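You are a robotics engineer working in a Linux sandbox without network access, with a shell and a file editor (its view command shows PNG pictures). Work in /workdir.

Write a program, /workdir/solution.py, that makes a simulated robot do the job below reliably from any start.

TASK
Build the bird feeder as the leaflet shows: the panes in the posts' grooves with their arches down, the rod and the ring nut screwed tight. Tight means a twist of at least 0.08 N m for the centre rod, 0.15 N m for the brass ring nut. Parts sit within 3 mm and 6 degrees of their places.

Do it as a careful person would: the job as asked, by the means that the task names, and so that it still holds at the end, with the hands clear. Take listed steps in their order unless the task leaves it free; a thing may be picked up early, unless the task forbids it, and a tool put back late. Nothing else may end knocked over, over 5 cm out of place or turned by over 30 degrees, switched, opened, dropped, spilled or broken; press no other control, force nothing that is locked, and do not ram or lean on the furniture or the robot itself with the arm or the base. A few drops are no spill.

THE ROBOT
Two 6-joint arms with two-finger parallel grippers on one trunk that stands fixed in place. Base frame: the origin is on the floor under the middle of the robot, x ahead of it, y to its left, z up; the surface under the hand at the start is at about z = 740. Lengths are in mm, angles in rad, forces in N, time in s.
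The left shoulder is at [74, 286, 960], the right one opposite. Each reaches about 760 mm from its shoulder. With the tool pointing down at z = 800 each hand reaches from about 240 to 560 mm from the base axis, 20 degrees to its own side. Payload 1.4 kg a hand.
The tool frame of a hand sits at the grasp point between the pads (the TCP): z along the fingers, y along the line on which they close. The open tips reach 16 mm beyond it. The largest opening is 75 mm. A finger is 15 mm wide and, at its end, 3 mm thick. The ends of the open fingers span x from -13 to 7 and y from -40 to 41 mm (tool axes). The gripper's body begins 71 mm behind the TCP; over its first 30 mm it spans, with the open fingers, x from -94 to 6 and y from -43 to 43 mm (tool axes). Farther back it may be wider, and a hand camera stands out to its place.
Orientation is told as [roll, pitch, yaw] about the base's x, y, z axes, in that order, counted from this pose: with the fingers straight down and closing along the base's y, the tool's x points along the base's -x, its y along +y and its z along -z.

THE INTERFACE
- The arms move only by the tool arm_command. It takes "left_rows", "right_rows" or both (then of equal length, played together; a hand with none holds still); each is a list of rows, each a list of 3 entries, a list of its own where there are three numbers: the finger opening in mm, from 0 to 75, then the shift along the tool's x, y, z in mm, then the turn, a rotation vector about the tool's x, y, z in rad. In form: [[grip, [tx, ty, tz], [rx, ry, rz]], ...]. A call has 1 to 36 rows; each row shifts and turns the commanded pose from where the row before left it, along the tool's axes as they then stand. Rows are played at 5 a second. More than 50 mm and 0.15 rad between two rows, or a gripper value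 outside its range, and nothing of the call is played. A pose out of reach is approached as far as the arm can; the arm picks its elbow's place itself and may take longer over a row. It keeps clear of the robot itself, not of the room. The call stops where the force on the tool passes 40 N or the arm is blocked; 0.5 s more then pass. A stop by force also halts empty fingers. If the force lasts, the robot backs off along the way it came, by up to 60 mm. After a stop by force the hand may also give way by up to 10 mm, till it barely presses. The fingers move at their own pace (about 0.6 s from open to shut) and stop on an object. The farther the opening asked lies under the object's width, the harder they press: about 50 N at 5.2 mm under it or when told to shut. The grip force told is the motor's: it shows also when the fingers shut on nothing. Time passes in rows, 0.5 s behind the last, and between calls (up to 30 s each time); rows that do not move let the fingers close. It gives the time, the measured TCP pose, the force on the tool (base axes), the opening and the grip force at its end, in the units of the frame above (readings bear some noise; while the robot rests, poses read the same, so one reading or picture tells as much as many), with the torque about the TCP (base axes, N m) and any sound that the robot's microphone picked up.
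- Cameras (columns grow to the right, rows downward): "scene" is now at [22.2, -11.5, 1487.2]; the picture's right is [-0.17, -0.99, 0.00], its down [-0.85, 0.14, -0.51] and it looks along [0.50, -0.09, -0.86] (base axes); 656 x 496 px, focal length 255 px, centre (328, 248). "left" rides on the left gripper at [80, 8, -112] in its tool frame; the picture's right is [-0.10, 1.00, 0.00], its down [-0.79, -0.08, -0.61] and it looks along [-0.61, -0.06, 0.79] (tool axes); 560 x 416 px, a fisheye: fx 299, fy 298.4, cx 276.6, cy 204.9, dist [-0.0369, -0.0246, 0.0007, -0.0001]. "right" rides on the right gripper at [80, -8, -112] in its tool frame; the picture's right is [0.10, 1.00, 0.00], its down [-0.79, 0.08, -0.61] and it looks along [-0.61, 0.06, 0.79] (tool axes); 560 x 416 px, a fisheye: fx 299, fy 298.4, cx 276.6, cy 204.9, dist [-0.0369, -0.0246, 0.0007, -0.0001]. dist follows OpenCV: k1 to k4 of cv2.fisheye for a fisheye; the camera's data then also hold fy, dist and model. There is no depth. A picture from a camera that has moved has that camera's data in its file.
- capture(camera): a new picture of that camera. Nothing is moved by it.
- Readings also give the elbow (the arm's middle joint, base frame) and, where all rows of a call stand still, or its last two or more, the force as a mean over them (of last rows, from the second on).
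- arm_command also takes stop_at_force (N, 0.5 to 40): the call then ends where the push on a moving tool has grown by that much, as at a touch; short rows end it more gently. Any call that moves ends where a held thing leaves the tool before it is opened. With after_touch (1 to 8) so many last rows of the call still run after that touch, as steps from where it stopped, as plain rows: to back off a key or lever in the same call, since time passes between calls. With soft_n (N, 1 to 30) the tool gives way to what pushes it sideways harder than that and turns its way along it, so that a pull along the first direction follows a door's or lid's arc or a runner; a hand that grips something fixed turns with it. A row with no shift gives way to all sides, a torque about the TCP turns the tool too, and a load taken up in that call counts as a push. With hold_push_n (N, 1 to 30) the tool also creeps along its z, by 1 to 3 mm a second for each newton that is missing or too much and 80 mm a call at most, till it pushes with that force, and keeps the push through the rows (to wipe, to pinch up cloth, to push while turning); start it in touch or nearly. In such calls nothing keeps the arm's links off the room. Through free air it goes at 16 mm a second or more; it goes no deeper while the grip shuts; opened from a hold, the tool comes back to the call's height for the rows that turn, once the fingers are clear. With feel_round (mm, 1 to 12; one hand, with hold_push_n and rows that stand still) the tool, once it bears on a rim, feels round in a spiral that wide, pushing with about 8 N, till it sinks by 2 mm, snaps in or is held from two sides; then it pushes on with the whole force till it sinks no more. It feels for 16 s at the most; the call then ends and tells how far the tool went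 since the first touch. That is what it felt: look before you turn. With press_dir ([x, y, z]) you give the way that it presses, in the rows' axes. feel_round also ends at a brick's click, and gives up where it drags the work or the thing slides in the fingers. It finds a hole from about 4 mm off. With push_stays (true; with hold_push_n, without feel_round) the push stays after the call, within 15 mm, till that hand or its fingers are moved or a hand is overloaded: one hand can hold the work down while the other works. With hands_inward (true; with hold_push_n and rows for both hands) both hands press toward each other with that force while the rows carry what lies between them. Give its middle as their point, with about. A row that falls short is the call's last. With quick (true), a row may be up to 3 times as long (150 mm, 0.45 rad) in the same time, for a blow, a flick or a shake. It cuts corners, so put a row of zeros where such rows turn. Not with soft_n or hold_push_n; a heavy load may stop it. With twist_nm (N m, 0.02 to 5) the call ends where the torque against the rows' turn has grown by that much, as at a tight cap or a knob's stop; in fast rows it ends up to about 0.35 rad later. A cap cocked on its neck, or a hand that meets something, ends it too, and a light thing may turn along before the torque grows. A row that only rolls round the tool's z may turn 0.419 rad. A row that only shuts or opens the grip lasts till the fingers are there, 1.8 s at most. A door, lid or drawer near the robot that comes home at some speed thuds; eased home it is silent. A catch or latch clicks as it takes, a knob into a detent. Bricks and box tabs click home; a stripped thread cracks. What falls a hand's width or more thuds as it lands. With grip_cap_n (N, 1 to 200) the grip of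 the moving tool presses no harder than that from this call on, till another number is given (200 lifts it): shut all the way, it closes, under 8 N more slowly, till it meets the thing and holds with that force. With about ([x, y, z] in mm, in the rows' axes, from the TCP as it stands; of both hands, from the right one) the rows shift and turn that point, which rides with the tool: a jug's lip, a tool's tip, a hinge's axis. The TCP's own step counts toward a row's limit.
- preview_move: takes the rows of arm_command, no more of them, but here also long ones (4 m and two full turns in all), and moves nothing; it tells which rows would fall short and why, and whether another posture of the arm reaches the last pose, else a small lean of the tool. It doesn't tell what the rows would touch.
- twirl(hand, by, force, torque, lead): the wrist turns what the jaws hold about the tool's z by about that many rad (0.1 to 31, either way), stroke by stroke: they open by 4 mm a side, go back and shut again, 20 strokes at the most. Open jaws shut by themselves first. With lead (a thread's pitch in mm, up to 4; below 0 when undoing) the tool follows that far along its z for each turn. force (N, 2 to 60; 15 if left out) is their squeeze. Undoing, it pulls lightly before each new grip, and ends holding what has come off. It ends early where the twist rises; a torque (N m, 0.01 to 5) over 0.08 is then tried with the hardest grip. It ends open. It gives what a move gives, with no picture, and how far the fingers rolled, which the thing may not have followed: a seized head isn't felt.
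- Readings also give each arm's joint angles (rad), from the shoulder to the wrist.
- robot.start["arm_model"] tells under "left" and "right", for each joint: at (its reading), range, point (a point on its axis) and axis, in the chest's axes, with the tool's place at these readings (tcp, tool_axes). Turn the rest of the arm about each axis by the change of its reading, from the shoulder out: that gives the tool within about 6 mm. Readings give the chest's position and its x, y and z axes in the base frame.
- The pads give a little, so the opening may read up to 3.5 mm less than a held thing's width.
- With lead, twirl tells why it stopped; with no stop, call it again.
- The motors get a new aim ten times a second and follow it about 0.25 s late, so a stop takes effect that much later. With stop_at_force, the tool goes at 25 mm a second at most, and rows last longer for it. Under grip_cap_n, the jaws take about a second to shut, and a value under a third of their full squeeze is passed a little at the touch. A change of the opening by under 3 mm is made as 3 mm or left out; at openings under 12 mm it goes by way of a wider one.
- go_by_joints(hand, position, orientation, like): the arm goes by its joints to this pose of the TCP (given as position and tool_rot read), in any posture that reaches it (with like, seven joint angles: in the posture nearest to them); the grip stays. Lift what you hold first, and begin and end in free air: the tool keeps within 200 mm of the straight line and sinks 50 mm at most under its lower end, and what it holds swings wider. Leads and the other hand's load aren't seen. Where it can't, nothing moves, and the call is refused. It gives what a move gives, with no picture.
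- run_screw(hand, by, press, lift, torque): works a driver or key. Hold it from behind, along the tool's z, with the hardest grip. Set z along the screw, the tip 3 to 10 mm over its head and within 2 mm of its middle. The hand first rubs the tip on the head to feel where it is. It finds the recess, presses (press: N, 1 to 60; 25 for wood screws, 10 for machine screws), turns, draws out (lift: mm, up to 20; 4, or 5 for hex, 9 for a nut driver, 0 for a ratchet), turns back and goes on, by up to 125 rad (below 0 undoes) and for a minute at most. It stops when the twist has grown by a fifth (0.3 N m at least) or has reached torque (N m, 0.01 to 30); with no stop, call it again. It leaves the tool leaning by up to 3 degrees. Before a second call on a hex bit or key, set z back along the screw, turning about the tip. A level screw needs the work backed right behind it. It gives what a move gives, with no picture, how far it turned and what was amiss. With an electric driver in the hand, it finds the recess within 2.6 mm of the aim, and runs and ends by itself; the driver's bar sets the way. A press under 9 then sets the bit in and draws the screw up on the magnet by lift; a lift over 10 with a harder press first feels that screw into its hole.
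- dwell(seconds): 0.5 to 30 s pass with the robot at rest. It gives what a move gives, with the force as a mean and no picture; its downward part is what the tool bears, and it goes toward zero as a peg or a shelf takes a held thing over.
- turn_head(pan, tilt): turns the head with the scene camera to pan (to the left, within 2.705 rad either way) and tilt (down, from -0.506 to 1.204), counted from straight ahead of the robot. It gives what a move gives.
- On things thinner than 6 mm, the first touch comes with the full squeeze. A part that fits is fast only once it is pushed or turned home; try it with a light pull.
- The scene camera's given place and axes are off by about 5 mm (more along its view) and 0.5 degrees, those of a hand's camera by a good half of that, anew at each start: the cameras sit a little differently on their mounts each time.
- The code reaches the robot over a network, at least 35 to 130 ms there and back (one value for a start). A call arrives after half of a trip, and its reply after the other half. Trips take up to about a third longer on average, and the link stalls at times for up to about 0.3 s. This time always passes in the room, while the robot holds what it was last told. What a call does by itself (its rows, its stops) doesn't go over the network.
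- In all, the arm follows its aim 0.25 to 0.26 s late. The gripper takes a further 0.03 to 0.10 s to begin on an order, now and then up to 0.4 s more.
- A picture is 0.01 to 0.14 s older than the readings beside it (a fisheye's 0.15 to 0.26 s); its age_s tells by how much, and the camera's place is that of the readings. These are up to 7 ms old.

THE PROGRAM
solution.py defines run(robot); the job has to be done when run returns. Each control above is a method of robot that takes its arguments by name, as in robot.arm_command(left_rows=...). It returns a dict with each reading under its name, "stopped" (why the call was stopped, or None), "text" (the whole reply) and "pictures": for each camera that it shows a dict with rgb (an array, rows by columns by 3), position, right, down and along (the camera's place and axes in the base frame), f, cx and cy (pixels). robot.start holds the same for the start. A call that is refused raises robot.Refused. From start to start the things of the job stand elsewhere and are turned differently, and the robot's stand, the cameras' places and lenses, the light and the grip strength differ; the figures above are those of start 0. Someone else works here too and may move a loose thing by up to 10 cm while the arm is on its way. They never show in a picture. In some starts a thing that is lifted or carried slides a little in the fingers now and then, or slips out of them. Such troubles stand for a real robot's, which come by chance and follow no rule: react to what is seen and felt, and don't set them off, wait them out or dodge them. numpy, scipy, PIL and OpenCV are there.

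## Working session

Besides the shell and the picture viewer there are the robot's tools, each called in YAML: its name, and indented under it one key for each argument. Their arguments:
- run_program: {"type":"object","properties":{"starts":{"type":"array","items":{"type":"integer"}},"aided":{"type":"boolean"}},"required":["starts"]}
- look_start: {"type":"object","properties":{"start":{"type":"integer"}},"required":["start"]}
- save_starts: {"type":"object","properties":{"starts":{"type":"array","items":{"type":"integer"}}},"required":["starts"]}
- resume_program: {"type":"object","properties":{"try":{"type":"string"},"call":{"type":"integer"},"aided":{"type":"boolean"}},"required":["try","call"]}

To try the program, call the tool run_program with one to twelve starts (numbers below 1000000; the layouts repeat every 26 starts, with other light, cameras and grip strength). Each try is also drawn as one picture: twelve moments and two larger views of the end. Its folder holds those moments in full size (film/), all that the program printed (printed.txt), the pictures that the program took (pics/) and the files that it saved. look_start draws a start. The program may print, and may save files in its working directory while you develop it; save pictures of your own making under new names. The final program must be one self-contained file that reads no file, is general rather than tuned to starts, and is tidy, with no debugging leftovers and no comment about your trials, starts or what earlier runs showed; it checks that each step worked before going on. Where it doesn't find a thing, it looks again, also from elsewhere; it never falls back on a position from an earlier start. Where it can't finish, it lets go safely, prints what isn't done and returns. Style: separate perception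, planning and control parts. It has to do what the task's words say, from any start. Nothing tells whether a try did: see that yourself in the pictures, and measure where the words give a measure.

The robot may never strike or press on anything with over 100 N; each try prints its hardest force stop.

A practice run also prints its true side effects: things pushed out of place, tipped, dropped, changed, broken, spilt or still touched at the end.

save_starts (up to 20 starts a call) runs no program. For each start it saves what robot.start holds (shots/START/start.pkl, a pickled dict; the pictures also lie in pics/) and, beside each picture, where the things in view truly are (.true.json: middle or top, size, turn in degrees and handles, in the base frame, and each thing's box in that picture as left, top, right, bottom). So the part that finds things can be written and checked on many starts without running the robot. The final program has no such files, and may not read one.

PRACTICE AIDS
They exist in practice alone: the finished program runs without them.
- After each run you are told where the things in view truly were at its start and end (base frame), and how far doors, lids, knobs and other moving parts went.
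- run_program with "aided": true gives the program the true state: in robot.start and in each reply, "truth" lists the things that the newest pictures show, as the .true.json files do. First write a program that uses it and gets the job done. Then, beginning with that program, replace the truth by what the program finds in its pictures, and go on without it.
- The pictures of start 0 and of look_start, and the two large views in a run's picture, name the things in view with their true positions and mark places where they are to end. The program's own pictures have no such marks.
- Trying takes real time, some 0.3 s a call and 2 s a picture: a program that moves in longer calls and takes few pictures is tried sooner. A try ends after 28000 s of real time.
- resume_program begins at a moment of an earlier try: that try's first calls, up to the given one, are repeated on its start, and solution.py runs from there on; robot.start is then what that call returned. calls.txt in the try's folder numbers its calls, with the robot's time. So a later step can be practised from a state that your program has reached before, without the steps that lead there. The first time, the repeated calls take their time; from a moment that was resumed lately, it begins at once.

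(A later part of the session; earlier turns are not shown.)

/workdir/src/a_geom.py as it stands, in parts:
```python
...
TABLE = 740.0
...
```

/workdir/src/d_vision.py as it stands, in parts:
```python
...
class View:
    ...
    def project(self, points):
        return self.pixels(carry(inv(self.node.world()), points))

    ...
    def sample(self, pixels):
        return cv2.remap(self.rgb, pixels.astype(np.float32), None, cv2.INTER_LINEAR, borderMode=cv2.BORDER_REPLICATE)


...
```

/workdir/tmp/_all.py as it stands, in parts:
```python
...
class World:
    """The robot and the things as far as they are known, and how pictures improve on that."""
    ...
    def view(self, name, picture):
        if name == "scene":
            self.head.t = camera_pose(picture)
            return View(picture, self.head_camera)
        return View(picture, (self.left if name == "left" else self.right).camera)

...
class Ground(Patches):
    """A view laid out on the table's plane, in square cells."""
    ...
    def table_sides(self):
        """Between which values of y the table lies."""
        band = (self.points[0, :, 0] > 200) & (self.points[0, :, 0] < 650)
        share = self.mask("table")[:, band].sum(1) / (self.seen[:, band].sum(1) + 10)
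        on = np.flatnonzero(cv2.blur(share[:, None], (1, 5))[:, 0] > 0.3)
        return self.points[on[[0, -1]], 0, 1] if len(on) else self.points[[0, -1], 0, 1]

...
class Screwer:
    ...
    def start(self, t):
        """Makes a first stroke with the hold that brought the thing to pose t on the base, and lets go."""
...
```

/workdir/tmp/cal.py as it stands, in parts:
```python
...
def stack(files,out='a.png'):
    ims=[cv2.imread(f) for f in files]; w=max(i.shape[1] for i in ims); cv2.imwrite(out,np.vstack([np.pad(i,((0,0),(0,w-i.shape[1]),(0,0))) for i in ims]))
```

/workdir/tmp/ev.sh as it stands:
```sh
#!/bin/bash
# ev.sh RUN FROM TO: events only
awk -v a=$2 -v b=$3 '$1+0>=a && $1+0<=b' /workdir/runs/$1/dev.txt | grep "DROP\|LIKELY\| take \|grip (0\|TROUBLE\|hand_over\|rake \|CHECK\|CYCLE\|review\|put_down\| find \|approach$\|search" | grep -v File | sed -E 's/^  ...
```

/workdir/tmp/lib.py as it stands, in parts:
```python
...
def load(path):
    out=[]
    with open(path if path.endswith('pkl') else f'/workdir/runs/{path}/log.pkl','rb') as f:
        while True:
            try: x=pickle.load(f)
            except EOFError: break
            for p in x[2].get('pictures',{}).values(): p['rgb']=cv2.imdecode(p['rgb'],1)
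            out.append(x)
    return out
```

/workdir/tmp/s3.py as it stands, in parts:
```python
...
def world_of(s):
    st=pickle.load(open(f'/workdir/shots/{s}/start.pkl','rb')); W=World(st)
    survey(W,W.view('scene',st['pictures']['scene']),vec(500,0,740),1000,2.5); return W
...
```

```bash
cd /workdir/tmp; e(){ echo "--- $1"; ./ev.sh 029_start$1 $2 $3 | grep -v "find\|2 shots\|CHECK" | cut -c1-100 | uniq -f1 | head -${4:-22}; }; e 8 1135 1260 16 | tail -14; e 11 989 1111 16| tail -14; e 12 1175 1280 14| tail -12; e 13 981 1085 14 | tail -12; ls ../runs/029_start{8,11,12,13}/dv/lost1[0-2]* | tr '\n' ' ' | sed 's/..\/runs\/029_//g; s/dv\/lost//g; s/.jpg//g'
```

```text
1141 shut right tcp[418.6 -560.3 890.6] gap12.9
1144 DROP rod [397 -545 875]
1155 LIKELY rod 5 shots share 0.32 merit -262 lead 6 [162 -550 816] [-0.07 -0.99 -0.1 ]
1161 LIKELY rod 8 shots share 0.19 merit -411 lead 67 [157 -538 811] [-0 1 0.04]
1161 TROUBLE the rod isn't where it was
1161 search (rod)
1175 LIKELY rod 5 shots share 0.32 merit -71 lead 7 [128 -554 772] [-0.95 -0.01 0.32]
1181 LIKELY rod 8 shots share 0.38 merit -128 lead 28 [119 -558 746] [-0.99 -0.13 0.01]
1181 TROUBLE the rod isn't where it was
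1192 LIKELY perch 5 shots share 0.72 merit 262 lead 52 [590 462 748] [0.01 -1 -0.01]
1192 search (rod)
1206 LIKELY rod 5 shots share 0.45 merit -45 lead 63 [118 -534 744] [0.01 -1 -0.03]
1206 take right[0 -12 80]z[0 1 0.03] rod
1211 shut right tcp[113.4 -544.7 756 ] gap0.0
995 shut right tcp[424.8 -357.6 862.4] gap12.9
998 DROP rod [437 -300 859]
1009 LIKELY rod 5 shots share 0.39 merit -123 lead 4 [405 -400 759] [0 -1 -0.02]
1015 LIKELY rod 8 shots share 0.34 merit -199 lead 35 [400 -407 764] [-0.9 0.37 0.22]
1015 TROUBLE the rod isn't where it was
1015 search (rod)
1029 LIKELY rod 5 shots share 0.41 merit -101 lead 55 [402 -408 760] [-0.02 0.99 -0.14]
1029 take right[-3 11 86]z[0.24 -0.9 -0.36] rod
1031 TROUBLE the rod wasn't seen in front of the fingers
1043 LIKELY rod 5 shots share 0.44 merit -112 lead 1 [404 -412 743] [-0.03 -1 0.04]
1049 LIKELY rod 8 shots share 0.51 merit -36 lead 135 [404 -406 742] [0.06 -1 -0 ]
1049 take right[0 0 37]z[-0.39 0 -0.92] nut
1054 shut right tcp[348.3 -173.2 775.6] gap4.6
1056 rake right rod
1181 shut right tcp[465.2 -412.8 893.8] gap12.9
1184 DROP rod [480 -338 857]
1196 LIKELY rod 5 shots share 0.17 merit -305 lead 1 [487 -457 780] [-0 1 0]
1202 LIKELY rod 8 shots share 0.37 merit -341 lead 9 [457 -374 785] [0.83 -0.35 -0.43]
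1202 TROUBLE the rod isn't where it was
1202 search (rod)
1216 LIKELY rod 5 shots share 0.24 merit -168 lead 3 [468 -523 752] [0 -1 -0.05]
1216 LIKELY rod 5 shots share 0.16 merit -194 lead 54 [480 -499 754] [0 -1 -0.08]
1216 TROUBLE the rod isn't where it was
1216 search (rod)
1229 LIKELY rod 5 shots share 0.16 merit -209 lead 15 [484 -494 762] [-0.29 0.95 -0.13]
1229 LIKELY rod 5 shots share 0.17 merit -218 lead 17 [487 -493 762] [-0.27 0.95 -0.17]
987 shut right tcp[413.8 -465.4 891.9] gap12.6
990 DROP rod [443 -390 860]
1001 LIKELY rod 5 shots share 0.35 merit -135 lead 22 [442 -292 794] [0.34 0.72 -0.61]
1007 LIKELY rod 8 shots share 0.24 merit -238 lead 31 [473 -255 750] [0.94 -0.32 -0.1 ]
1007 TROUBLE the rod isn't where it was
1007 search (rod)
1019 LIKELY rod 4 shots share 0.57 merit -40 lead 8 [619 -251 744] [0.03 1 0 ]
1025 LIKELY rod 7 shots share 0.22 merit -206 lead 5 [483 -252 755] [-0.73 -0.68 -0 ]
1025 TROUBLE the rod isn't where it was
1025 search (rod)
1038 LIKELY rod 5 shots share 0.62 merit 74 lead 74 [418 -535 749] [-0.79 0.62 -0.01]
1048 LIKELY rod 5 shots share 0.54 merit -33 lead 52 [418 -538 746] [0.74 0.67 -0.01]
start11/1003 start11/1009 start11/1015 start11/1023 start11/1029 start11/1037 start11/1043 start11/1049 start11/1072 start11/1078 start11/1082 start11/1088 start11/1094 start11/1098 start11/1104 start11/1110 start12/1005 start12/1020 start12/1026 start12/1055 start12/1061 start12/1091 start12/1097 start12/1141 start12/1147 start12/1190 start12/1196 start12/1202 start12/1210 start12/1216 start12/1223 start12/1229 start12/1236 start12/1242 start12/1249 start12/1255 start12/1262 start12/1268 start12/1272 start12/1278 start13/1001 start13/1007 start13/1015 start13/1019 start13/1025 start13/1032 start13/1038 start13/1042 start13/1048 start13/1052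 start13/1058 start13/1064 start13/1068 start13/1074 start13/1078 start13/1084 start8/1022 start8/1028 start8/1034 start8/1067 start8/1073 start8/1115 start8/1121 start8/1149 start8/1155 start8/1161 start8/1169 start8/1175 start8/1181 start8/1186 start8/1192 start8/1200 start8/1206 start8/1221 start8/1227 start8/1233 start8/1240 start8/1246 start8/1252 
```

```bash
cd /workdir/tmp; python3 -c "
import cv2,numpy as np
ims=[cv2.imread(f'/workdir/runs/029_start{s}/dv/lost{n:04d}.jpg')[:363] for s,n in ((8,1155),(11,1009),(12,1196),(13,1001))]
cv2.imwrite('o.png',cv2.resize(np.vstack(ims),None,fx=.8,fy=.8,interpolation=cv2.INTER_AREA))"
```

```text
(no output)
```

View /workdir/tmp/o.png

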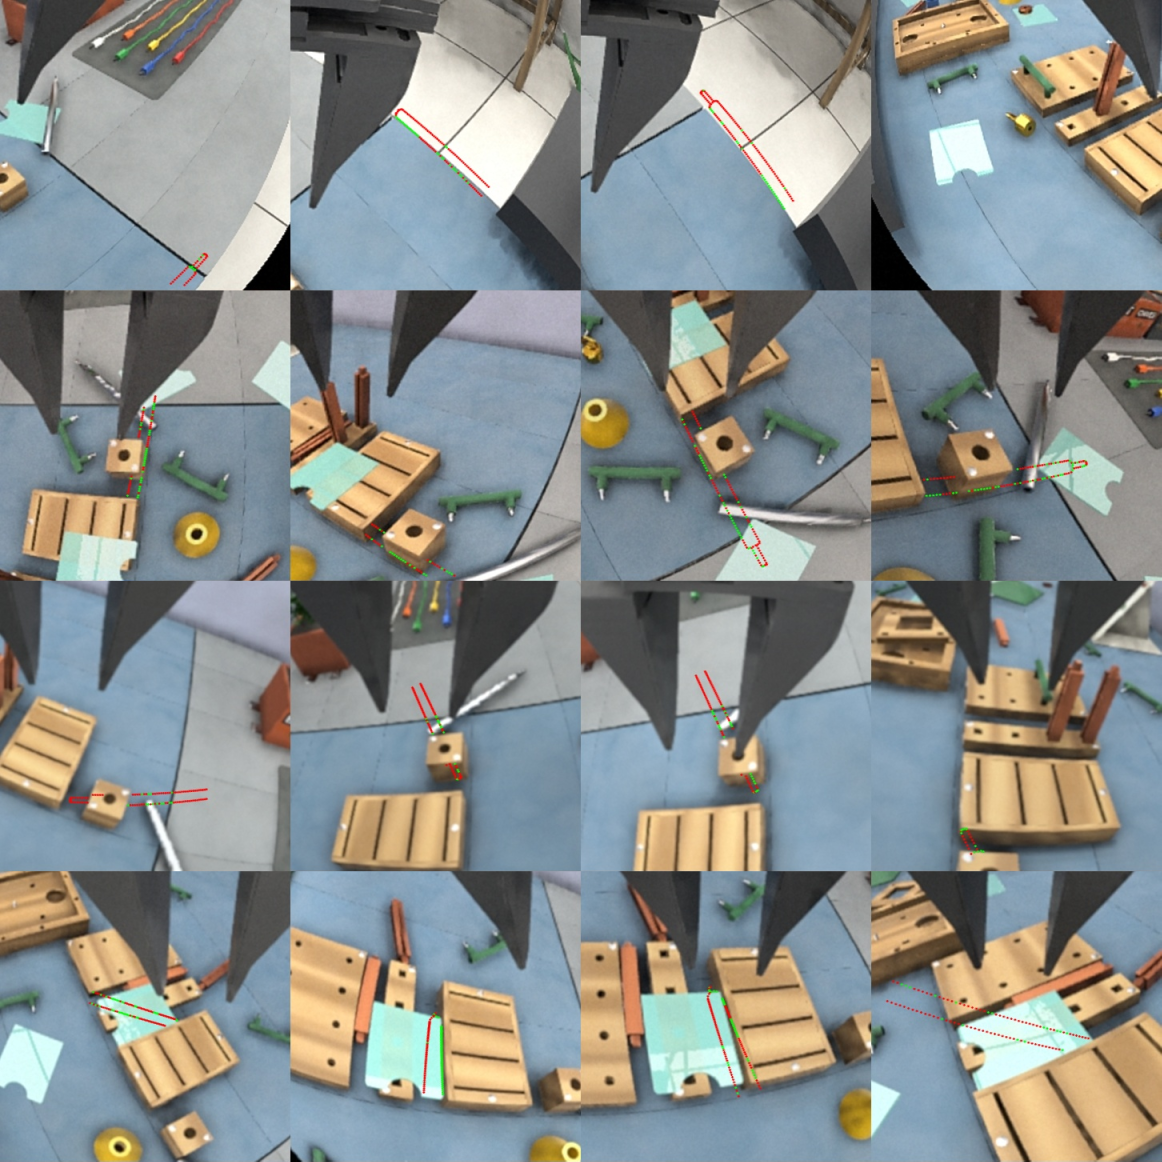

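```bash
cd /workdir; cat src/g_find.py
```

```text
# ======================================================================================================================
# Perception: finding things by colour and silhouette
# ======================================================================================================================

# For each colour: the range of hue (degrees), of saturation, and of brightness against the table's.
COLOURS = {"red": (-47, -10, 0.27, 9, -9, 9), "copper": (-52, -20, 0.35, 9, -9, 9), "wood": (-71, -47, 0.22, 9, -9, 9),
           "yellow": (-100, -70, 0.5, 9, -9, 9), "brass": (-105, -66, 0.25, 9, -9, 9),
           "green": (-178, -120, 0.17, 9, -9, 0.1), "glass": (-195, -110, 0.12, 9, 0.08, 9),
           "blue": (-240, -205, 0.36, 9, -9, 0), "table": (-245, -195, 0.13, 0.33, -0.8, 0.3),
           "steel": (-270, 90, 0, 0.11, -0.6, 9), "paper": (-270, 90, 0, 0.14, 0.15, 9)}


class Patches:
    """What a view shows towards a grid of points, past the robot: which of them are in sight, and their colours."""

    def __init__(self, world, view, points):
        self.points, self.eye, pixels = points, view.eye(), view.project(points)
        self.seen = view.inside(pixels, 2)
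        self.hide([(node, 15.0 * (node.name == "arm")) for node in world.blinds() if node not in world.things])
        r, g, b = np.moveaxis(np.log(view.sample(pixels) + 8), -1, 0)
        tones, usual = np.stack([r - g, b - g, g], -1), vec(-0.17, 0.13, 5.0)
        table = self.seen & (np.abs(tones - usual) < (0.13, 0.11, 0.4)).all(-1)
        if table.sum() > 0.1 * self.seen.sum() + 50:
            tones += usual - np.median(tones[table], 0)
        self.hue = (np.degrees(np.arctan2(tones[..., 1], tones[..., 0])) + 270) % 360 - 270
        self.saturation, self.light = np.hypot(tones[..., 0], tones[..., 1]), tones[..., 2] - usual[2]

    def hide(self, blinds):
        """Takes out of sight what lies behind some nodes, each given with a margin."""
        coarse = self.points[::3, ::3]
        hidden = np.zeros(coarse.shape[:2], np.uint8)
        for node, margin in blinds:
            back = inv(node.world())
            eye, points = carry(back, self.eye), carry(back, coarse.reshape(-1, 3))
            if in_front(node.shape, eye, points):
                hidden |= node.shape.hides(eye, points, max(margin, 0.5 + 0.012 * norm(eye))).reshape(hidden.shape)
        hidden = cv2.dilate(np.kron(hidden, np.ones((3, 3), np.uint8)), np.ones((3, 3), np.uint8))
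        self.seen &= hidden[:self.seen.shape[0], :self.seen.shape[1]] == 0

    def mask(self, colour, ranges=COLOURS):
        mask = self.seen.copy()
        for values, (low, high) in zip((self.hue, self.saturation, self.light), np.reshape(ranges[colour], (3, 2))):
            mask &= (values >= low) & (values <= high)
        return mask.astype(np.uint8)


class Ground(Patches):
    """A view laid out on the table's plane, in square cells."""

    def __init__(self, world, view, low, high, cell):
        self.low, self.cell = np.asarray(low, float), cell
        x, y = np.meshgrid(np.arange(low[0], high[0], cell), np.arange(low[1], high[1], cell))
        super().__init__(world, view, np.stack([x, y, np.full_like(x, TABLE)], -1))

    def _outlines(self, shape, t):
        """The convex outlines, in cells, that a shape's solids cover."""
        outlines = []
        for _, corners, _ in shape.solids:
            sight = carry(t, corners) - self.eye
            cast = self.eye[:2] + sight[:, :2] * (TABLE - self.eye[2]) / np.minimum(sight[:, 2:], -20)
            outlines.append(cv2.convexHull(((cast - self.low) / self.cell).astype(np.float32))[:, 0])
        return outlines

    @staticmethod
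    def _paint(outlines, origin, size):
        image = np.zeros(size[::-1], np.uint8)
        for outline in outlines:
            cv2.fillConvexPoly(image, np.rint(8 * (outline - origin)).astype(np.int32), 1, cv2.LINE_8, 3)
        return image

    def cover(self, node, margin=3.0):
        """Takes the cells out of sight that a known thing covers; on wood, what has a vivid colour still shows."""
        covered = self._paint(self._outlines(node.shape, node.world()), 0, self.seen.shape[::-1])
        covered = cv2.dilate(covered, disc(margin / self.cell)) > 0
        if node.shape.colour == "wood":
            covered &= (self.mask("green") | self.mask("blue")) == 0
        self.seen &= ~covered

    def match(self, mask, shape, t, reach):
        """The best overlap of a shape's silhouette with a mask, within reach of pose t: (score, pose)."""
        outlines = self._outlines(shape, t)
        ring = max(2, round(5 / self.cell))
        origin = np.floor(np.vstack(outlines).min(0)).astype(int) - ring
        size = np.ceil(np.vstack(outlines).max(0)).astype(int) + ring + 1 - origin
        if size.max() > 400:
            return 0.0, t
        inner = self._paint(outlines, origin, tuple(size))
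        border = cv2.dilate(inner, disc(ring)) - inner
        reach = np.ceil(np.divide(reach, self.cell)).astype(int) * np.ones(2, int)
        move = np.c_[np.eye(2), reach - origin]
        colour, seen = (cv2.warpAffine(image, move, tuple(size + 2 * reach), flags=cv2.INTER_NEAREST)
                        for image in (mask, self.seen.view(np.uint8)))
        hit, spill, shown = (cv2.matchTemplate(image, kernel, cv2.TM_CCORR)
                             for image, kernel in ((colour, inner), (colour, border), (seen, inner)))
        score = hit / (0.6 * shown + 0.4 * inner.sum() + spill)
        row, column = np.unravel_index(score.argmax(), score.shape)
        return float(score.max()), shift(*(vec(column, row) - reach) * self.cell, 0) @ t

    def locate(self, shape, rests):
        """The poses at which a shape best explains the patches of its colour: [(score, pose)], the best first.

        Each rest is a pose of the shape over the table's origin, and the turn after which it looks the same.
        """
        mask = self.mask(shape.colour)
        count, labels, boxes, _ = cv2.connectedComponentsWithStats(cv2.dilate(mask, disc(6 / self.cell)))
        least = 0.15 * ConvexHull(carry(rests[0][0], shape.solids[0][1])[:, :2]).volume / self.cell ** 2
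        found = []
        for label in np.flatnonzero(np.bincount(labels[mask > 0], minlength=count) > max(least, 6)):
            middle = np.r_[self.low + (boxes[label, :2] + boxes[label, 2:4] / 2) * self.cell, TABLE]
            reach = boxes[label, 2:4] * self.cell / 2
            for rest, period in rests:
                height = carry(rest, shape.middle)[2]
                spot = middle + (self.eye - middle) * height / (self.eye[2] - TABLE) - carry(rest, shape.middle)
                pivot = spot + carry(rest, shape.middle)
                yaws = np.arange(0, period, 0.2) if period else [0]
                score, t = max((self.match(mask, shape, spun(pose(spot) @ rest, pivot, yaw), reach) for yaw in yaws),
                               key=first)
                for yaws in ((-0.07, 0, 0.07), (-0.025, 0, 0.025)):
                    score, t = max((self.match(mask, shape, spun(t, carry(t, shape.middle), yaw), 12)
                                    for yaw in (yaws if period else [0])), key=first)
                found.append((score * (1 if rest is rests[0][0] else 0.85), t))
        return sorted(found, key=first, reverse=True)

    def table_sides(self):
        """Between which values of y the table lies."""
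        band = (self.points[0, :, 0] > 200) & (self.points[0, :, 0] < 650)
        share = self.mask("table")[:, band].sum(1) / (self.seen[:, band].sum(1) + 10)
        on = np.flatnonzero(cv2.blur(share[:, None], (1, 5))[:, 0] > 0.3)
        return self.points[on[[0, -1]], 0, 1] if len(on) else self.points[[0, -1], 0, 1]

    def leaflet(self, sides):
        """The ends of the lower edge of the sheet that stands on the table, if there is one."""
        x, y = self.points[..., 0], self.points[..., 1]
        paper = self.mask("paper") & (x > 450) & (x < 900) & (y > sides[0] + 20) & (y < sides[1] - 20)
        paper = cv2.morphologyEx(paper, cv2.MORPH_CLOSE, disc(10 / self.cell))
        paper = cv2.morphologyEx(paper, cv2.MORPH_OPEN, disc(10 / self.cell))
        _, labels, boxes, _ = cv2.connectedComponentsWithStats(paper)
        if len(boxes) < 2 or boxes[1:, 4].max() * self.cell ** 2 < 8000:
            return None
        sheet = self.points[labels == 1 + boxes[1:, 4].argmax()]
        foot = sheet[sheet[:, 0] < sheet[:, 0].min() + 60]
        return foot[:, 0].min(), foot[:, 1].min(), foot[:, 1].max()


def disc(radius):
    return cv2.getStructuringElement(cv2.MORPH_ELLIPSE, (2 * round(radius) + 1,) * 2)


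def first(pair):
    return pair[0]


def mark_bounds(world, ground):
    """Notes the table's sides, and as zones to keep out of: the neighbouring tables and the leaflet."""
    world.sides = ground.table_sides()
    boxes = [((300, world.sides[0] - 30, TABLE), (1200, -1500, 950)), ((300, world.sides[1] + 30, TABLE), (1200, 1500, 950))]
    leaflet = ground.leaflet(world.sides)
    if leaflet:
        boxes.append(((leaflet[0] - 5, leaflet[1] - 10, TABLE), (leaflet[0] + 200, leaflet[2] + 10, 1060)))
    world.zones = [Node(pose(), None, zone_shape(*box), "zone") for box in boxes]


def unexplained(world, view, middle, reach, cell, sought=None):
    """The part of the table round a point that a view shows, without what is known to be there."""
    low, high = np.maximum(middle[:2] - reach, (150, -900)), np.minimum(middle[:2] + reach, (900, 1000))
    ground = Ground(world, view, low, high, cell)
    if world.sides is None:
        mark_bounds(world, ground)
    x, y = ground.points[..., 0], ground.points[..., 1]
    ground.seen &= (y > world.sides[0] - 40) & (y < world.sides[1] - 8)
    for zone in world.zones[2:]:
        ground.seen &= (x < zone.shape.low[0] + 5) | (y < zone.shape.low[1])
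    for thing in world.things:
        if sought is None or not thing.hangs_on(sought):
            ground.cover(thing, 6)
    return ground


def candidates(world, ground, kind):
    """Where a thing of some kind may be, by its silhouette: [(score, pose, holder or None)], the best first."""
    if kind in (POST_RACK, PANE_RACK):
        part, _, places = STOCK[kind]
        found = [(score, t, None) for score, t in ground.locate(joined_shape(part.shape, places), [(pose(), PI)])]
    else:
        found = [(score, t, None) for score, t in ground.locate(kind.shape, kind.rests)]
    if kind is PERCH:
        for block, slot in itertools.product(world.of_kind(PERCH_BLOCK), PERCH_SLOTS):
            found.append((ground.match(ground.mask("green"), kind.shape, block.world() @ slot, 8)[0] + 0.1, slot, block))

    def refutals(t, holder):
        middle = carry(Node(t, holder).world(), kind.shape.middle)
        return sum(other is kind and norm(middle - where) < 25 for other, where in world.refuted)

    found = [(score - 0.25 * refutals(t, holder), t, holder) for score, t, holder in found]
    return sorted((each for each in found if each[0] > 0.3), key=first, reverse=True)


def niches(world, thing, reach):
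    """The free places near a thing, in holders or on the base, that are made for its kind: [(pose, holder)]."""
    places = [(seat, world.base) for seat in SEATS.get(thing.kind, ()) if world.of_kind(BASE)]
    places += [(t, holder) for holder in world.of_kind(*STOCK) if STOCK[holder.kind][0] is thing.kind
               for t in STOCK[holder.kind][2]]
    taken = [other.world()[:3, 3] for other in world.of_kind(thing.kind) if other is not thing]
    return [(t, holder) for t, holder in places for at in [(holder.world() @ t)[:3, 3]]
            if norm((at - thing.middle())[:2]) < reach and all(norm(at - other) > 15 for other in taken)]


def put(world, thing, t, holder, spread):
    """Takes a thing to be at a candidate's place."""
    if holder:
        world.stand(thing, holder, t, STOCK[holder.kind][1] if holder.kind in STOCK else thing.kind.entry)
    else:
        world.lay(thing, t, spread, 0.01 + 4 / max(thing.shape.radius, 20))


WANTED = {POST_RACK: 1, PANE_RACK: 1, BASE: 1, PERCH_BLOCK: 1, FRAME: 1, ROD_BLOCK: 1, ROOF: 1, CONE: 1, PERCH: 4,
          CUP: 2, WASHER: 1, NUT: 1, ROD: 1, POST: 4, PANE: 4}


def missing(world):
    """The kinds of which too few are known; what comes in a holder counts only once that is known."""
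    awaited = [STOCK[holder][0] for holder in STOCK if not world.of_kind(holder)]
    return [kind for kind, count in WANTED.items() if len(world.of_kind(kind)) < count and kind not in awaited]


def survey(world, view, middle, reach, cell):
    """Adds the missing things that a view shows round a point."""
    ground = unexplained(world, view, middle, reach, cell)
    for kind in missing(world):
        while kind in missing(world):
            found = candidates(world, ground, kind)
            if not found:
                break
            _, t, holder = found[0]
            if kind in STOCK:
                t = flat(*t[:3, 3], wrap(yaw_of(t), 2 * PI / kind.folds))
            added = [Thing(kind, t)]
            put(world, added[0], t, holder, 4 * cell)
            added[0].astray = kind in SEATS and any(kind is other for other, _ in world.refuted)
            if kind in STOCK:
                part, depth, places = STOCK[kind]
                for place in places:
                    added.append(Thing(part, place))
                    world.stand(added[-1], added[0], place, depth)
            world.things += added
            if kind.shape.radius > 70:
                world.measure(view, added[0])
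            for thing in added:
                ground.cover(thing, 8)


def rediscover(world, view, thing):
    """Looks for a thing round where it was thought to be; tells whether it was found, and takes in where."""
    was, trials = thing.middle(), []
    ground = unexplained(world, view, was, 130 + thing.shape.radius, 1.5 + thing.shape.radius / 150, thing)
    others = [node for node in world.blinds() if not node.hangs_on(thing)]
    for score, t, holder in candidates(world, ground, thing.kind)[:4] + [(0.6, *niche) for niche in niches(world, thing, 90)]:
        t = min(t @ thing.kind.spins, key=lambda each: norm(offset(thing.t, each)[3:]))
        double = Node(t, holder, thing.shape)
        belief = Belief(double, np.diag(vec(4, 4, 4, 0.05, 0.05, 0.05) ** 2))
        share = fit(view, double, belief, others + [double], (7, 5, 3, 2)).share()
        if share > 0.45:
            trials.append((score + share - norm(carry(double.world(), thing.shape.middle) - was) / 500, t, double))
    if not trials:
        return False
    _, t, double = max(trials, key=first)
    if thing.parent is double.parent and world.try_fit(view, thing, start=double.t).surprise < 12:
        if world.measure(view, thing, 0.45, start=double.t):
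            return True
    put(world, thing, t, double.parent, 20.0)
    return world.measure(view, thing, 0.45, start=double.t)
```

```bash
cd /workdir/tmp; ls ../shots | tr '\n' ' '; ls ../shots/1; cat lib.py | head -30; cat > z9.py <<'EOF'
from lib import *
ims=[]
for s in (0,3,8,11,12,13,14,17):
    st=pickle.load(open(f'/workdir/shots/{s}/start.pkl','rb')); W=World(st); v=W.view('scene',st['pictures']['scene'])
    g=Ground(W,v,(100,-1300),(1000,1300),3); sides=g.table_sides()
    x,y=np.meshgrid(np.arange(1000,100,-3.),np.arange(150,-500,-3.),indexing='ij')
    P=np.stack([x,y+sides[0],0*x+TABLE],-1); im=v.sample(v.project(P)).astype(np.uint8)[:,:,::-1].copy()
    for d in (0,-100,-200): im[:,int((150-d)/3)]=(0,0,255)
    for xx in (300,600): im[int((1000-xx)/3)]=(0,0,255)
    cv2.putText(im,f'{s} {sides[0]:.0f}',(3,14),0,.5,(0,0,0)); ims.append(im)
cv2.imwrite('o.png',np.vstack([np.hstack(ims[:4]),np.hstack(ims[4:])]))
EOF
OMP_NUM_THREADS=1 python3 z9.py
```

```text
0 1 10 11 12 13 14 15 16 17 18 19 2 3 4 5 6 7 8 9 pics
start.pkl
import glob,pickle,sys,time
_src=''.join(open(f).read() for f in sorted(glob.glob('/workdir/src/[a-z]_*.py')))
import os
if open('/workdir/tmp/_all.py').read()!=_src: open('/workdir/tmp/_all.%d'%os.getpid(),'w').write(_src); os.replace('/workdir/tmp/_all.%d'%os.getpid(),'/workdir/tmp/_all.py')
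from _all import *
np.set_printoptions(precision=3,suppress=True,linewidth=200)
def campose(P): 
    M=np.stack([P['right'],P['down'],P['along']],1); u,_,vt=np.linalg.svd(M); return pose(P['position'],u@vt)
def draw(view,traces,scale=2,crop=None,flip=True):
    im=cv2.resize(view.rgb.astype(np.uint8)[:,:,::-1],None,fx=scale,fy=scale,interpolation=cv2.INTER_CUBIC)
    for tr in traces:
        if not len(tr.points): continue
        now=view.project(carry(tr.thing.world(),tr.points)); ok=(np.abs(tr.misfit())<1)&(tr.strength>0)
        for u,o in zip(now,ok): cv2.circle(im,tuple(np.rint(((u+.5)*scale-.5)*16).astype(int)),14,(0,255,0) if o else (0,0,255),-1,cv2.LINE_AA,4)
    if flip: im=im[::-1,::-1]
    if crop: im=im[int(crop[1]*scale):int(crop[3]*scale),int(crop[0]*scale):int(crop[2]*scale)]
    return np.ascontiguousarray(im)
def grid(ims,cols,out):
    ims=list(ims)
    while len(ims)%cols: ims.append(np.zeros_like(ims[0]))
    cv2.imwrite(out,np.vstack([np.hstack(ims[i:i+cols]) for i in range(0,len(ims),cols)]))
def load(path):
    out=[]
    with open(path if path.endswith('pkl') else f'/workdir/runs/{path}/log.pkl','rb') as f:
        while True:
            try: x=pickle.load(f)
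            except EOFError: break
            for p in x[2].get('pictures',{}).values(): p['rgb']=cv2.imdecode(p['rgb'],1)
            out.append(x)
    return out
```

View /workdir/tmp/o.png

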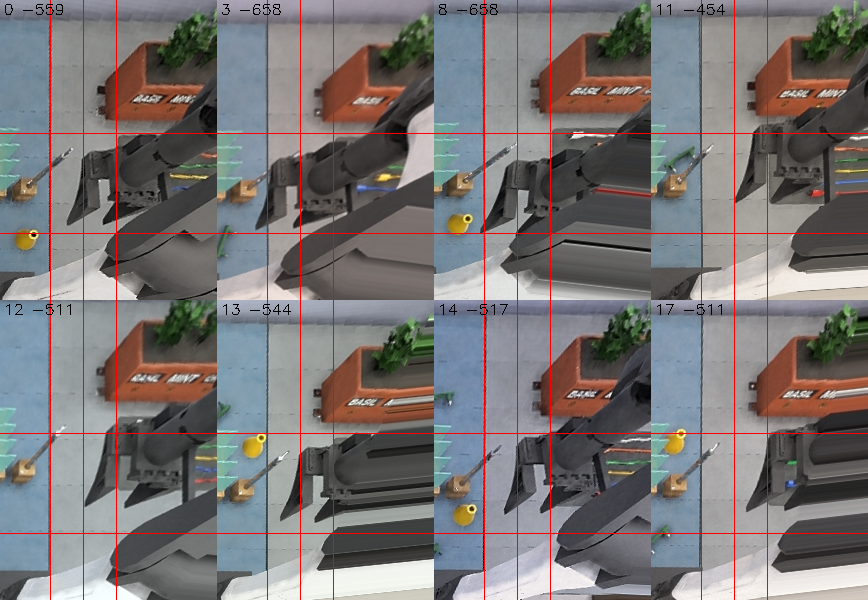

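```bash
cd /workdir/tmp; e(){ echo "--- $1"; ./ev.sh 029_start$1 $2 $3 | grep -v "find\|2 shots\|CHECK" | cut -c1-100 | uniq -f1 | head -${4:-22}; }; e 8 798 920 14 | tail -11; e 12 500 512; e 12 955 957; e 9 637 730 20; e 10 557 698 32; e 9 741 790 9 | tail -4; e 12 554 600 9 | tail -4
```

```text
809 DROP washer [451 5 780]
820 LIKELY washer 5 shots share 0.53 merit -92 lead 7 [646 -342 750] [0.04 0.08 1 ]
821 LIKELY washer 5 shots share 0.59 merit -67 lead 17 [656 -342 748] [0.01 -0.01 1 ]
821 review
834 take right[6 -3 20]z[-0.56 0.32 -0.76] washer
836 TROUBLE the washer wasn't seen in front of the fingers
852 LIKELY washer 5 shots share 0.22 merit -171 lead 4 [492 -360 833] [-0.75 0.66 0.09]
852 LIKELY washer 5 shots share 0.27 merit -158 lead 28 [492 -360 830] [0.76 -0.65 0.05]
852 TROUBLE the washer isn't where it was
852 search (washer)
866 LIKELY washer 5 shots share 0.31 merit -93 lead 101 [471 -361 781] [-0.78 -0.43 0.45]
--- 12
500 CYCLE perch
510 LIKELY post 5 shots share 0.78 merit 373 lead 28 [247 -387 749] [0.04 1 0 ]
512 TROUBLE the perch is out of reach
512 CYCLE perch
512 take right[-17 14 20]z[-0.16 -0.99 0 ] perch
--- 12
955 CYCLE washer
957 TROUBLE the washer is out of reach
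957 CYCLE nut
--- 9
637 CYCLE perch
647 LIKELY perch 5 shots share 0.60 merit 174 lead 25 [251 563 749] [0 1 0.03]
647 take left[35 15 -0]z[-0 -0.89 0.46] perch
652 shut left tcp[272 -245.5 758.1] gap8.7
654 hand_over left right[-3 -4 31]z[0.39 0.28 -0.88]
655 DROP perch [248 -177 744]
656 TROUBLE injected drop
667 LIKELY perch 5 shots share 0.70 merit 251 lead 552 [242 -188 746] [-0.01 -1 0.08]
667 review
681 take left[-33 -16 2]z[-0.14 0.94 0.31] perch
687 shut left tcp[276.5 -190.6 767.4] gap0.0
689 TROUBLE the fingers shut to 0 mm on the perch
692 take left[-35 -15 -0]z[0 0.89 0.46] perch
698 shut left tcp[283 -197.2 768.6] gap0.0
700 TROUBLE the fingers shut to 0 mm on the perch
711 LIKELY perch 5 shots share 0.71 merit 264 lead 557 [247 -190 745] [0 -1 0.01]
711 take left[33 -16 -2]z[0.12 0.79 0.6 ] perch
717 shut left tcp[217.5 -174.7 759.7] gap9.0
719 hand_over left right[-1 0 30]z[-0 0 -1]
725 shut right tcp[495.4 -53 914.1] gap10.7
--- 10
557 CYCLE post
557 take right[0 3 87]z[0 -0.2 -0.98] post
560 TROUBLE the post wasn't seen in front of the fingers
564 take right[0 13 78]z[0 -0.96 0.3 ] post
569 shut right tcp[612.9 -399.1 761.8] gap15.1
571 hand_over right left[0 -11 28]z[0 0.62 -0.78]
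572 DROP post [605 -311 779]
573 TROUBLE injected drop
583 LIKELY post 5 shots share 0.72 merit 326 lead 9 [615 -350 754] [0.08 0.99 -0.12]
589 LIKELY post 8 shots share 0.73 merit 493 lead 1 [615 -351 754] [0.08 0.99 -0.11]
589 take right[0 13 60]z[0 -0.83 0.56] post
591 TROUBLE the post wasn't seen in front of the fingers
601 LIKELY post 5 shots share 0.66 merit 222 lead 2 [615 -351 754] [0.99 0.07 0.11]
607 LIKELY post 8 shots share 0.69 merit 379 lead 4 [615 -351 754] [0.08 0.99 -0.1 ]
607 take right[0 13 60]z[0 -0.83 0.56] post
609 TROUBLE the post wasn't seen in front of the fingers
619 LIKELY post 5 shots share 0.74 merit 316 lead 8 [615 -350 754] [0.09 0.99 -0.11]
625 LIKELY post 8 shots share 0.76 merit 537 lead 13 [615 -351 754] [0.07 0.99 -0.11]
625 take right[0 13 60]z[0 -0.83 0.56] post
627 TROUBLE the post wasn't seen in front of the fingers
637 LIKELY post 5 shots share 0.71 merit 264 lead 1 [615 -351 754] [-0.99 0.11 -0.11]
643 LIKELY post 8 shots share 0.69 merit 445 lead 14 [615 -351 754] [0.99 0.07 0.11]
643 take right[13 0 40]z[-0.83 0 -0.56] post
645 TROUBLE the post wasn't seen in front of the fingers
655 LIKELY post 5 shots share 0.74 merit 275 lead 3 [615 -350 754] [0.06 -0.99 0.12]
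661 LIKELY post 8 shots share 0.71 merit 467 lead 0 [615 -350 755] [0.06 0.99 -0.12]
661 take right[0 13 60]z[0 -0.83 0.56] post
663 TROUBLE the post wasn't seen in front of the fingers
663 CYCLE perch
673 LIKELY post 5 shots share 0.69 merit 262 lead 4 [615 -350 755] [0.09 0.99 -0.12]
679 LIKELY post 8 shots share 0.70 merit 461 lead 9 [615 -350 755] [0.09 0.99 -0.12]
683 take right[-54 15 22]z[0.46 -0.88 -0.13] perch
772 LIKELY frame 5 shots share 0.18 merit -120 lead 11 [422 31 797] [-0.77 -0.03 0.64]
778 LIKELY frame 8 shots share 0.11 merit -178 lead 214 [421 44 798] [-0.13 0.79 0.59]
778 TROUBLE the frame isn't where it was
778 review
585 LIKELY frame 5 shots share 0.08 merit -296 lead 16 [243 -116 967] [-0.61 0.8 0.03]
591 LIKELY frame 8 shots share 0.11 merit -384 lead 10 [412 -109 907] [-0.71 0.36 0.6 ]
591 TROUBLE the frame isn't where it was
591 review
```

```bash
cd /workdir/tmp; for s in 8 9 10 11 12 13; do grep -h -B3 "wasn't seen in front" ../runs/029_start$s/dev.txt | grep -v AGAIN | grep "fit \(post\|pane\|perch\|washer\|rod\|cup\|nut\) [LR]" | sed -E "s/^ *([0-9]+) +[0-9.]+ +/$s:\1 /; s/ d\[.*//; s/fit //" | tr '\n' ';'; done; echo; python3 -c "
import cv2,numpy as np
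a=cv2.imread('/workdir/runs/029_start8/dv/lost0820.jpg')[:363]
b=[cv2.resize(cv2.imread(f'/workdir/runs/029_start{s}/dv/{n:04d}.jpg')[::-1,::-1],(484,363),interpolation=cv2.INTER_AREA) for s,n in ((10,591),(9,147+0),(12,580))if __import__('os').path.exists(f'/workdir/runs/029_start{s}/dv/{n:04d}.jpg')]
c=cv2.imread('/workdir/runs/029_start12/dv/lost0585.jpg')[:363]
b=np.hstack((b+[b[0]*0]*3)[:3])
cv2.imwrite('o.png',cv2.resize(np.vstack([a,b,c]),None,fx=.85,fy=.85,interpolation=cv2.INTER_AREA))"
```

```text
8:514 post R n79 sh0.21/0.21 su6;8:518 post R n82 sh0.74/0.64 su43;8:836 washer R n55 sh0.15/0.13 su8;8:1036 cup L n60 sh0.42/0.41 su1;8:1217 rod R n83 sh0.43/0.38 su21;10:484 post R n104 sh0.13/0.14 su8;10:560 post R n111 sh0.03/0.03 su2;10:591 post R n121 sh0.37/0.46 su0;10:609 post R n116 sh0.41/0.53 su1;10:627 post R n119 sh0.40/0.48 su2;10:645 post R n117 sh0.42/0.47 su0;10:663 post R n117 sh0.41/0.47 su1;11:149 pane R n75 sh0.27/0.24 su3;11:258 pane R n27 sh0.24/0.24 su1;11:306 pane R n93 sh0.31/0.27 su3;11:310 pane R n122 sh0.43/0.32 su5;11:376 pane R n93 sh0.27/0.24 su2;11:1031 rod R n78 sh0.36/0.33 su2;13:140 pane R n74 sh0.28/0.24 su1;13:321 post R n100 sh0.05/0.03 su8;13:395 post R n116 sh0.03/0.03 su0;13:423 post R n84 sh0.16/0.12 su1;13:457 post R n98 sh0.13/0.18 su5;13:590 perch R n84 sh0.32/0.36 su1;13:862 cup L n54 sh0.43/0.48 su8;
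```

View /workdir/tmp/o.png

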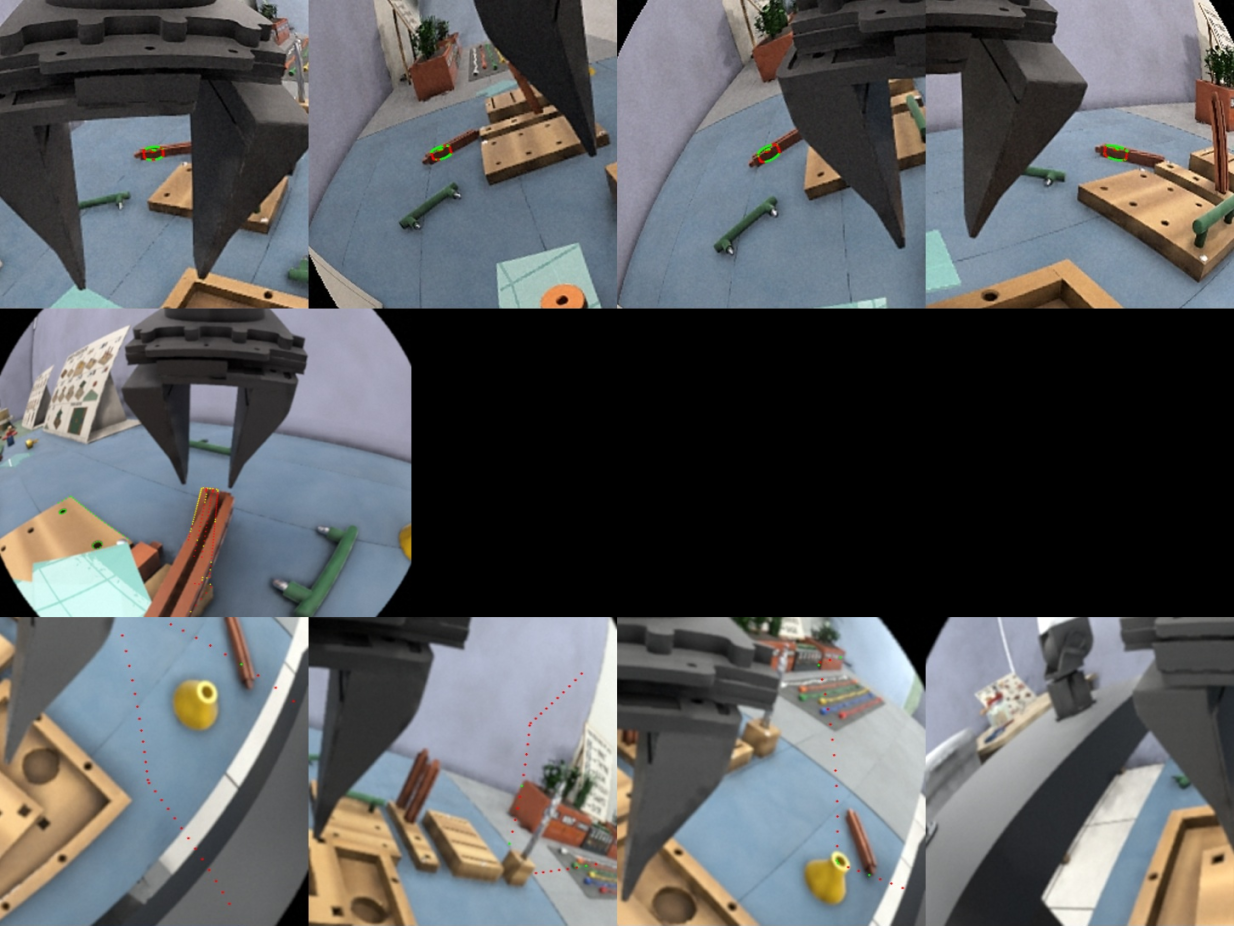

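```bash
cd /workdir/tmp; cat g1.py | head -40; ls ../runs/029_start12/cp* ../runs/029_start11/cp* ../runs/029_start10/cp* | sed 's/.*start//' | tr '\n' ' '; cat top.py | head -20
```

```text
from cp import *
def last(run,tag='failed'):
    c=[l.split()[0] for l in open(f'/workdir/runs/{run}/dev.txt') if 'CHECKPOINT '+tag in l][-1]
    job=restore(f'{run}/cp{int(c):04d}.pkl')
    for t in job.world.things: t.shape=t.kind.shape
    return job
def odd(W,kind): return [t for t in W.of_kind(kind) if t.seat is None and t.parent is None][0]
def diag(W,th,gap=TAKE_GAP):
    kind=th.kind; room=still_room(W,[th]); t=th.world(); G=all_grasps(kind).reshape(-1,4,4); w=np.tile(kind.widths,len(kind.spins))
    print(th.name,th.middle().round(1),t[2,:3].round(2),'depth',th.depth)
    for arm in W.arms:
        tools=t@G; q,m=arm.inverse([tools,tools@shift(0,0,-BACK_OFF),moved_by(tools,(th.depth+LIFT)*Z)],1); ok=np.flatnonzero(m.min(0)>.03)
        if not len(ok): print(' ',arm.name,'unreachable',m.min(0).max().round(2)); continue
        c=np.array([Room(room.nodes+[Node(t,None,kind.shape)]*(i<2)).clearance(arm,q[i,ok],w[ok]+gap) for i in range(3)])
        for j in np.argsort(-c.min(0))[:3]:
            i=c[:,j].argmin(); fr=arm.frames(q[i,ok[j]][None]); parts=hand_parts(arm,fr[6],w[ok[j]]+gap)+[(arm.joints[k].shape,fr[k]) for k in(1,2,3)]
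            worst=min([(Room([n]).gaps(*p)[0],n.name,k) for n in room.nodes+[th] for k,p in enumerate(parts)])
            print(' ',arm.name,len(ok),G[ok[j]][:3,3].round(),tools[ok[j]][:3,2].round(2),c[:,j].round(1),'%.1f %s part%d'%worst)
if __name__=='__main__':
  for s,k in((0,PANE),(14,PANE),(1,POST),(2,POST),(3,POST)):
    W=last(f'028_start{s}').world; diag(W,odd(W,k))
10/cp0027.pkl 10/cp0078.pkl 10/cp0116.pkl 10/cp0249.pkl 10/cp0418.pkl 10/cp0465.pkl 10/cp0553.pkl 10/cp0663.pkl 10/cp0698.pkl 11/cp0021.pkl 11/cp0047.pkl 11/cp0085.pkl 11/cp0220.pkl 11/cp0344.pkl 11/cp0449.pkl 11/cp0475.pkl 11/cp0541.pkl 11/cp0589.pkl 11/cp0641.pkl 11/cp0699.pkl 11/cp0747.pkl 11/cp0790.pkl 11/cp0884.pkl 11/cp0936.pkl 11/cp0985.pkl 11/cp1110.pkl 12/cp0021.pkl 12/cp0052.pkl 12/cp0129.pkl 12/cp0182.pkl 12/cp0235.pkl 12/cp0351.pkl 12/cp0415.pkl 12/cp0495.pkl 12/cp0512.pkl 12/cp0549.pkl 12/cp0955.pkl 12/cp0957.pkl 12/cp1035.pkl 12/cp1071.pkl 12/cp1122.pkl 12/cp1171.pkl 12/cp1278.pkl from cp import *
COL=dict(wood=(120,170,220),steel=(150,150,150),yellow=(0,220,240),blue=(220,100,0),red=(0,0,220),glass=(220,240,180),green=(40,140,40),copper=(60,110,200),brass=(40,190,200),dark=(60,60,60))
def topview(W,extra=(),arms=False,label=''):
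    sc=.55; im=np.full((int(900*sc),int(1500*sc),3),255,np.uint8)
    def px(p): return np.c_[(850-p[:,1])*sc,(950-p[:,0])*sc].round().astype(np.int32)
    nodes=W.zones+[W.plate]+sorted(W.things,key=lambda t:t.middle()[2])+list(extra)+(W.left.body+W.right.body if arms else [])
    for n in nodes:
        for _,c,_ in n.shape.solids:
            h=cv2.convexHull(px(carry(n.world(),c)))
            if n in W.zones or n in extra or n.shape.colour=='dark': cv2.polylines(im,[h],True,(255,0,255) if n in extra else (0,0,0))
            else: cv2.fillConvexPoly(im,h,COL[n.shape.colour]); cv2.polylines(im,[h],True,(0,0,0))
    for a in W.arms:
        for r in (400,700): cv2.circle(im,tuple(int(v) for v in px(a.foot[None])[0]),int(r*sc),(200,200,200))
    cv2.putText(im,label,(5,20),0,.6,(0,0,255),2)
    return im
if __name__=='__main__':
    ims=[topview(restore(p).world,arms=True,label=p) for p in sys.argv[1:]]
    while len(ims)%2 and len(ims)>1: ims.append(ims[0]*0)
    cv2.imwrite('/workdir/tmp/o.png',np.vstack([np.hstack(ims[i:i+2]) for i in range(0,len(ims),2)]))
```

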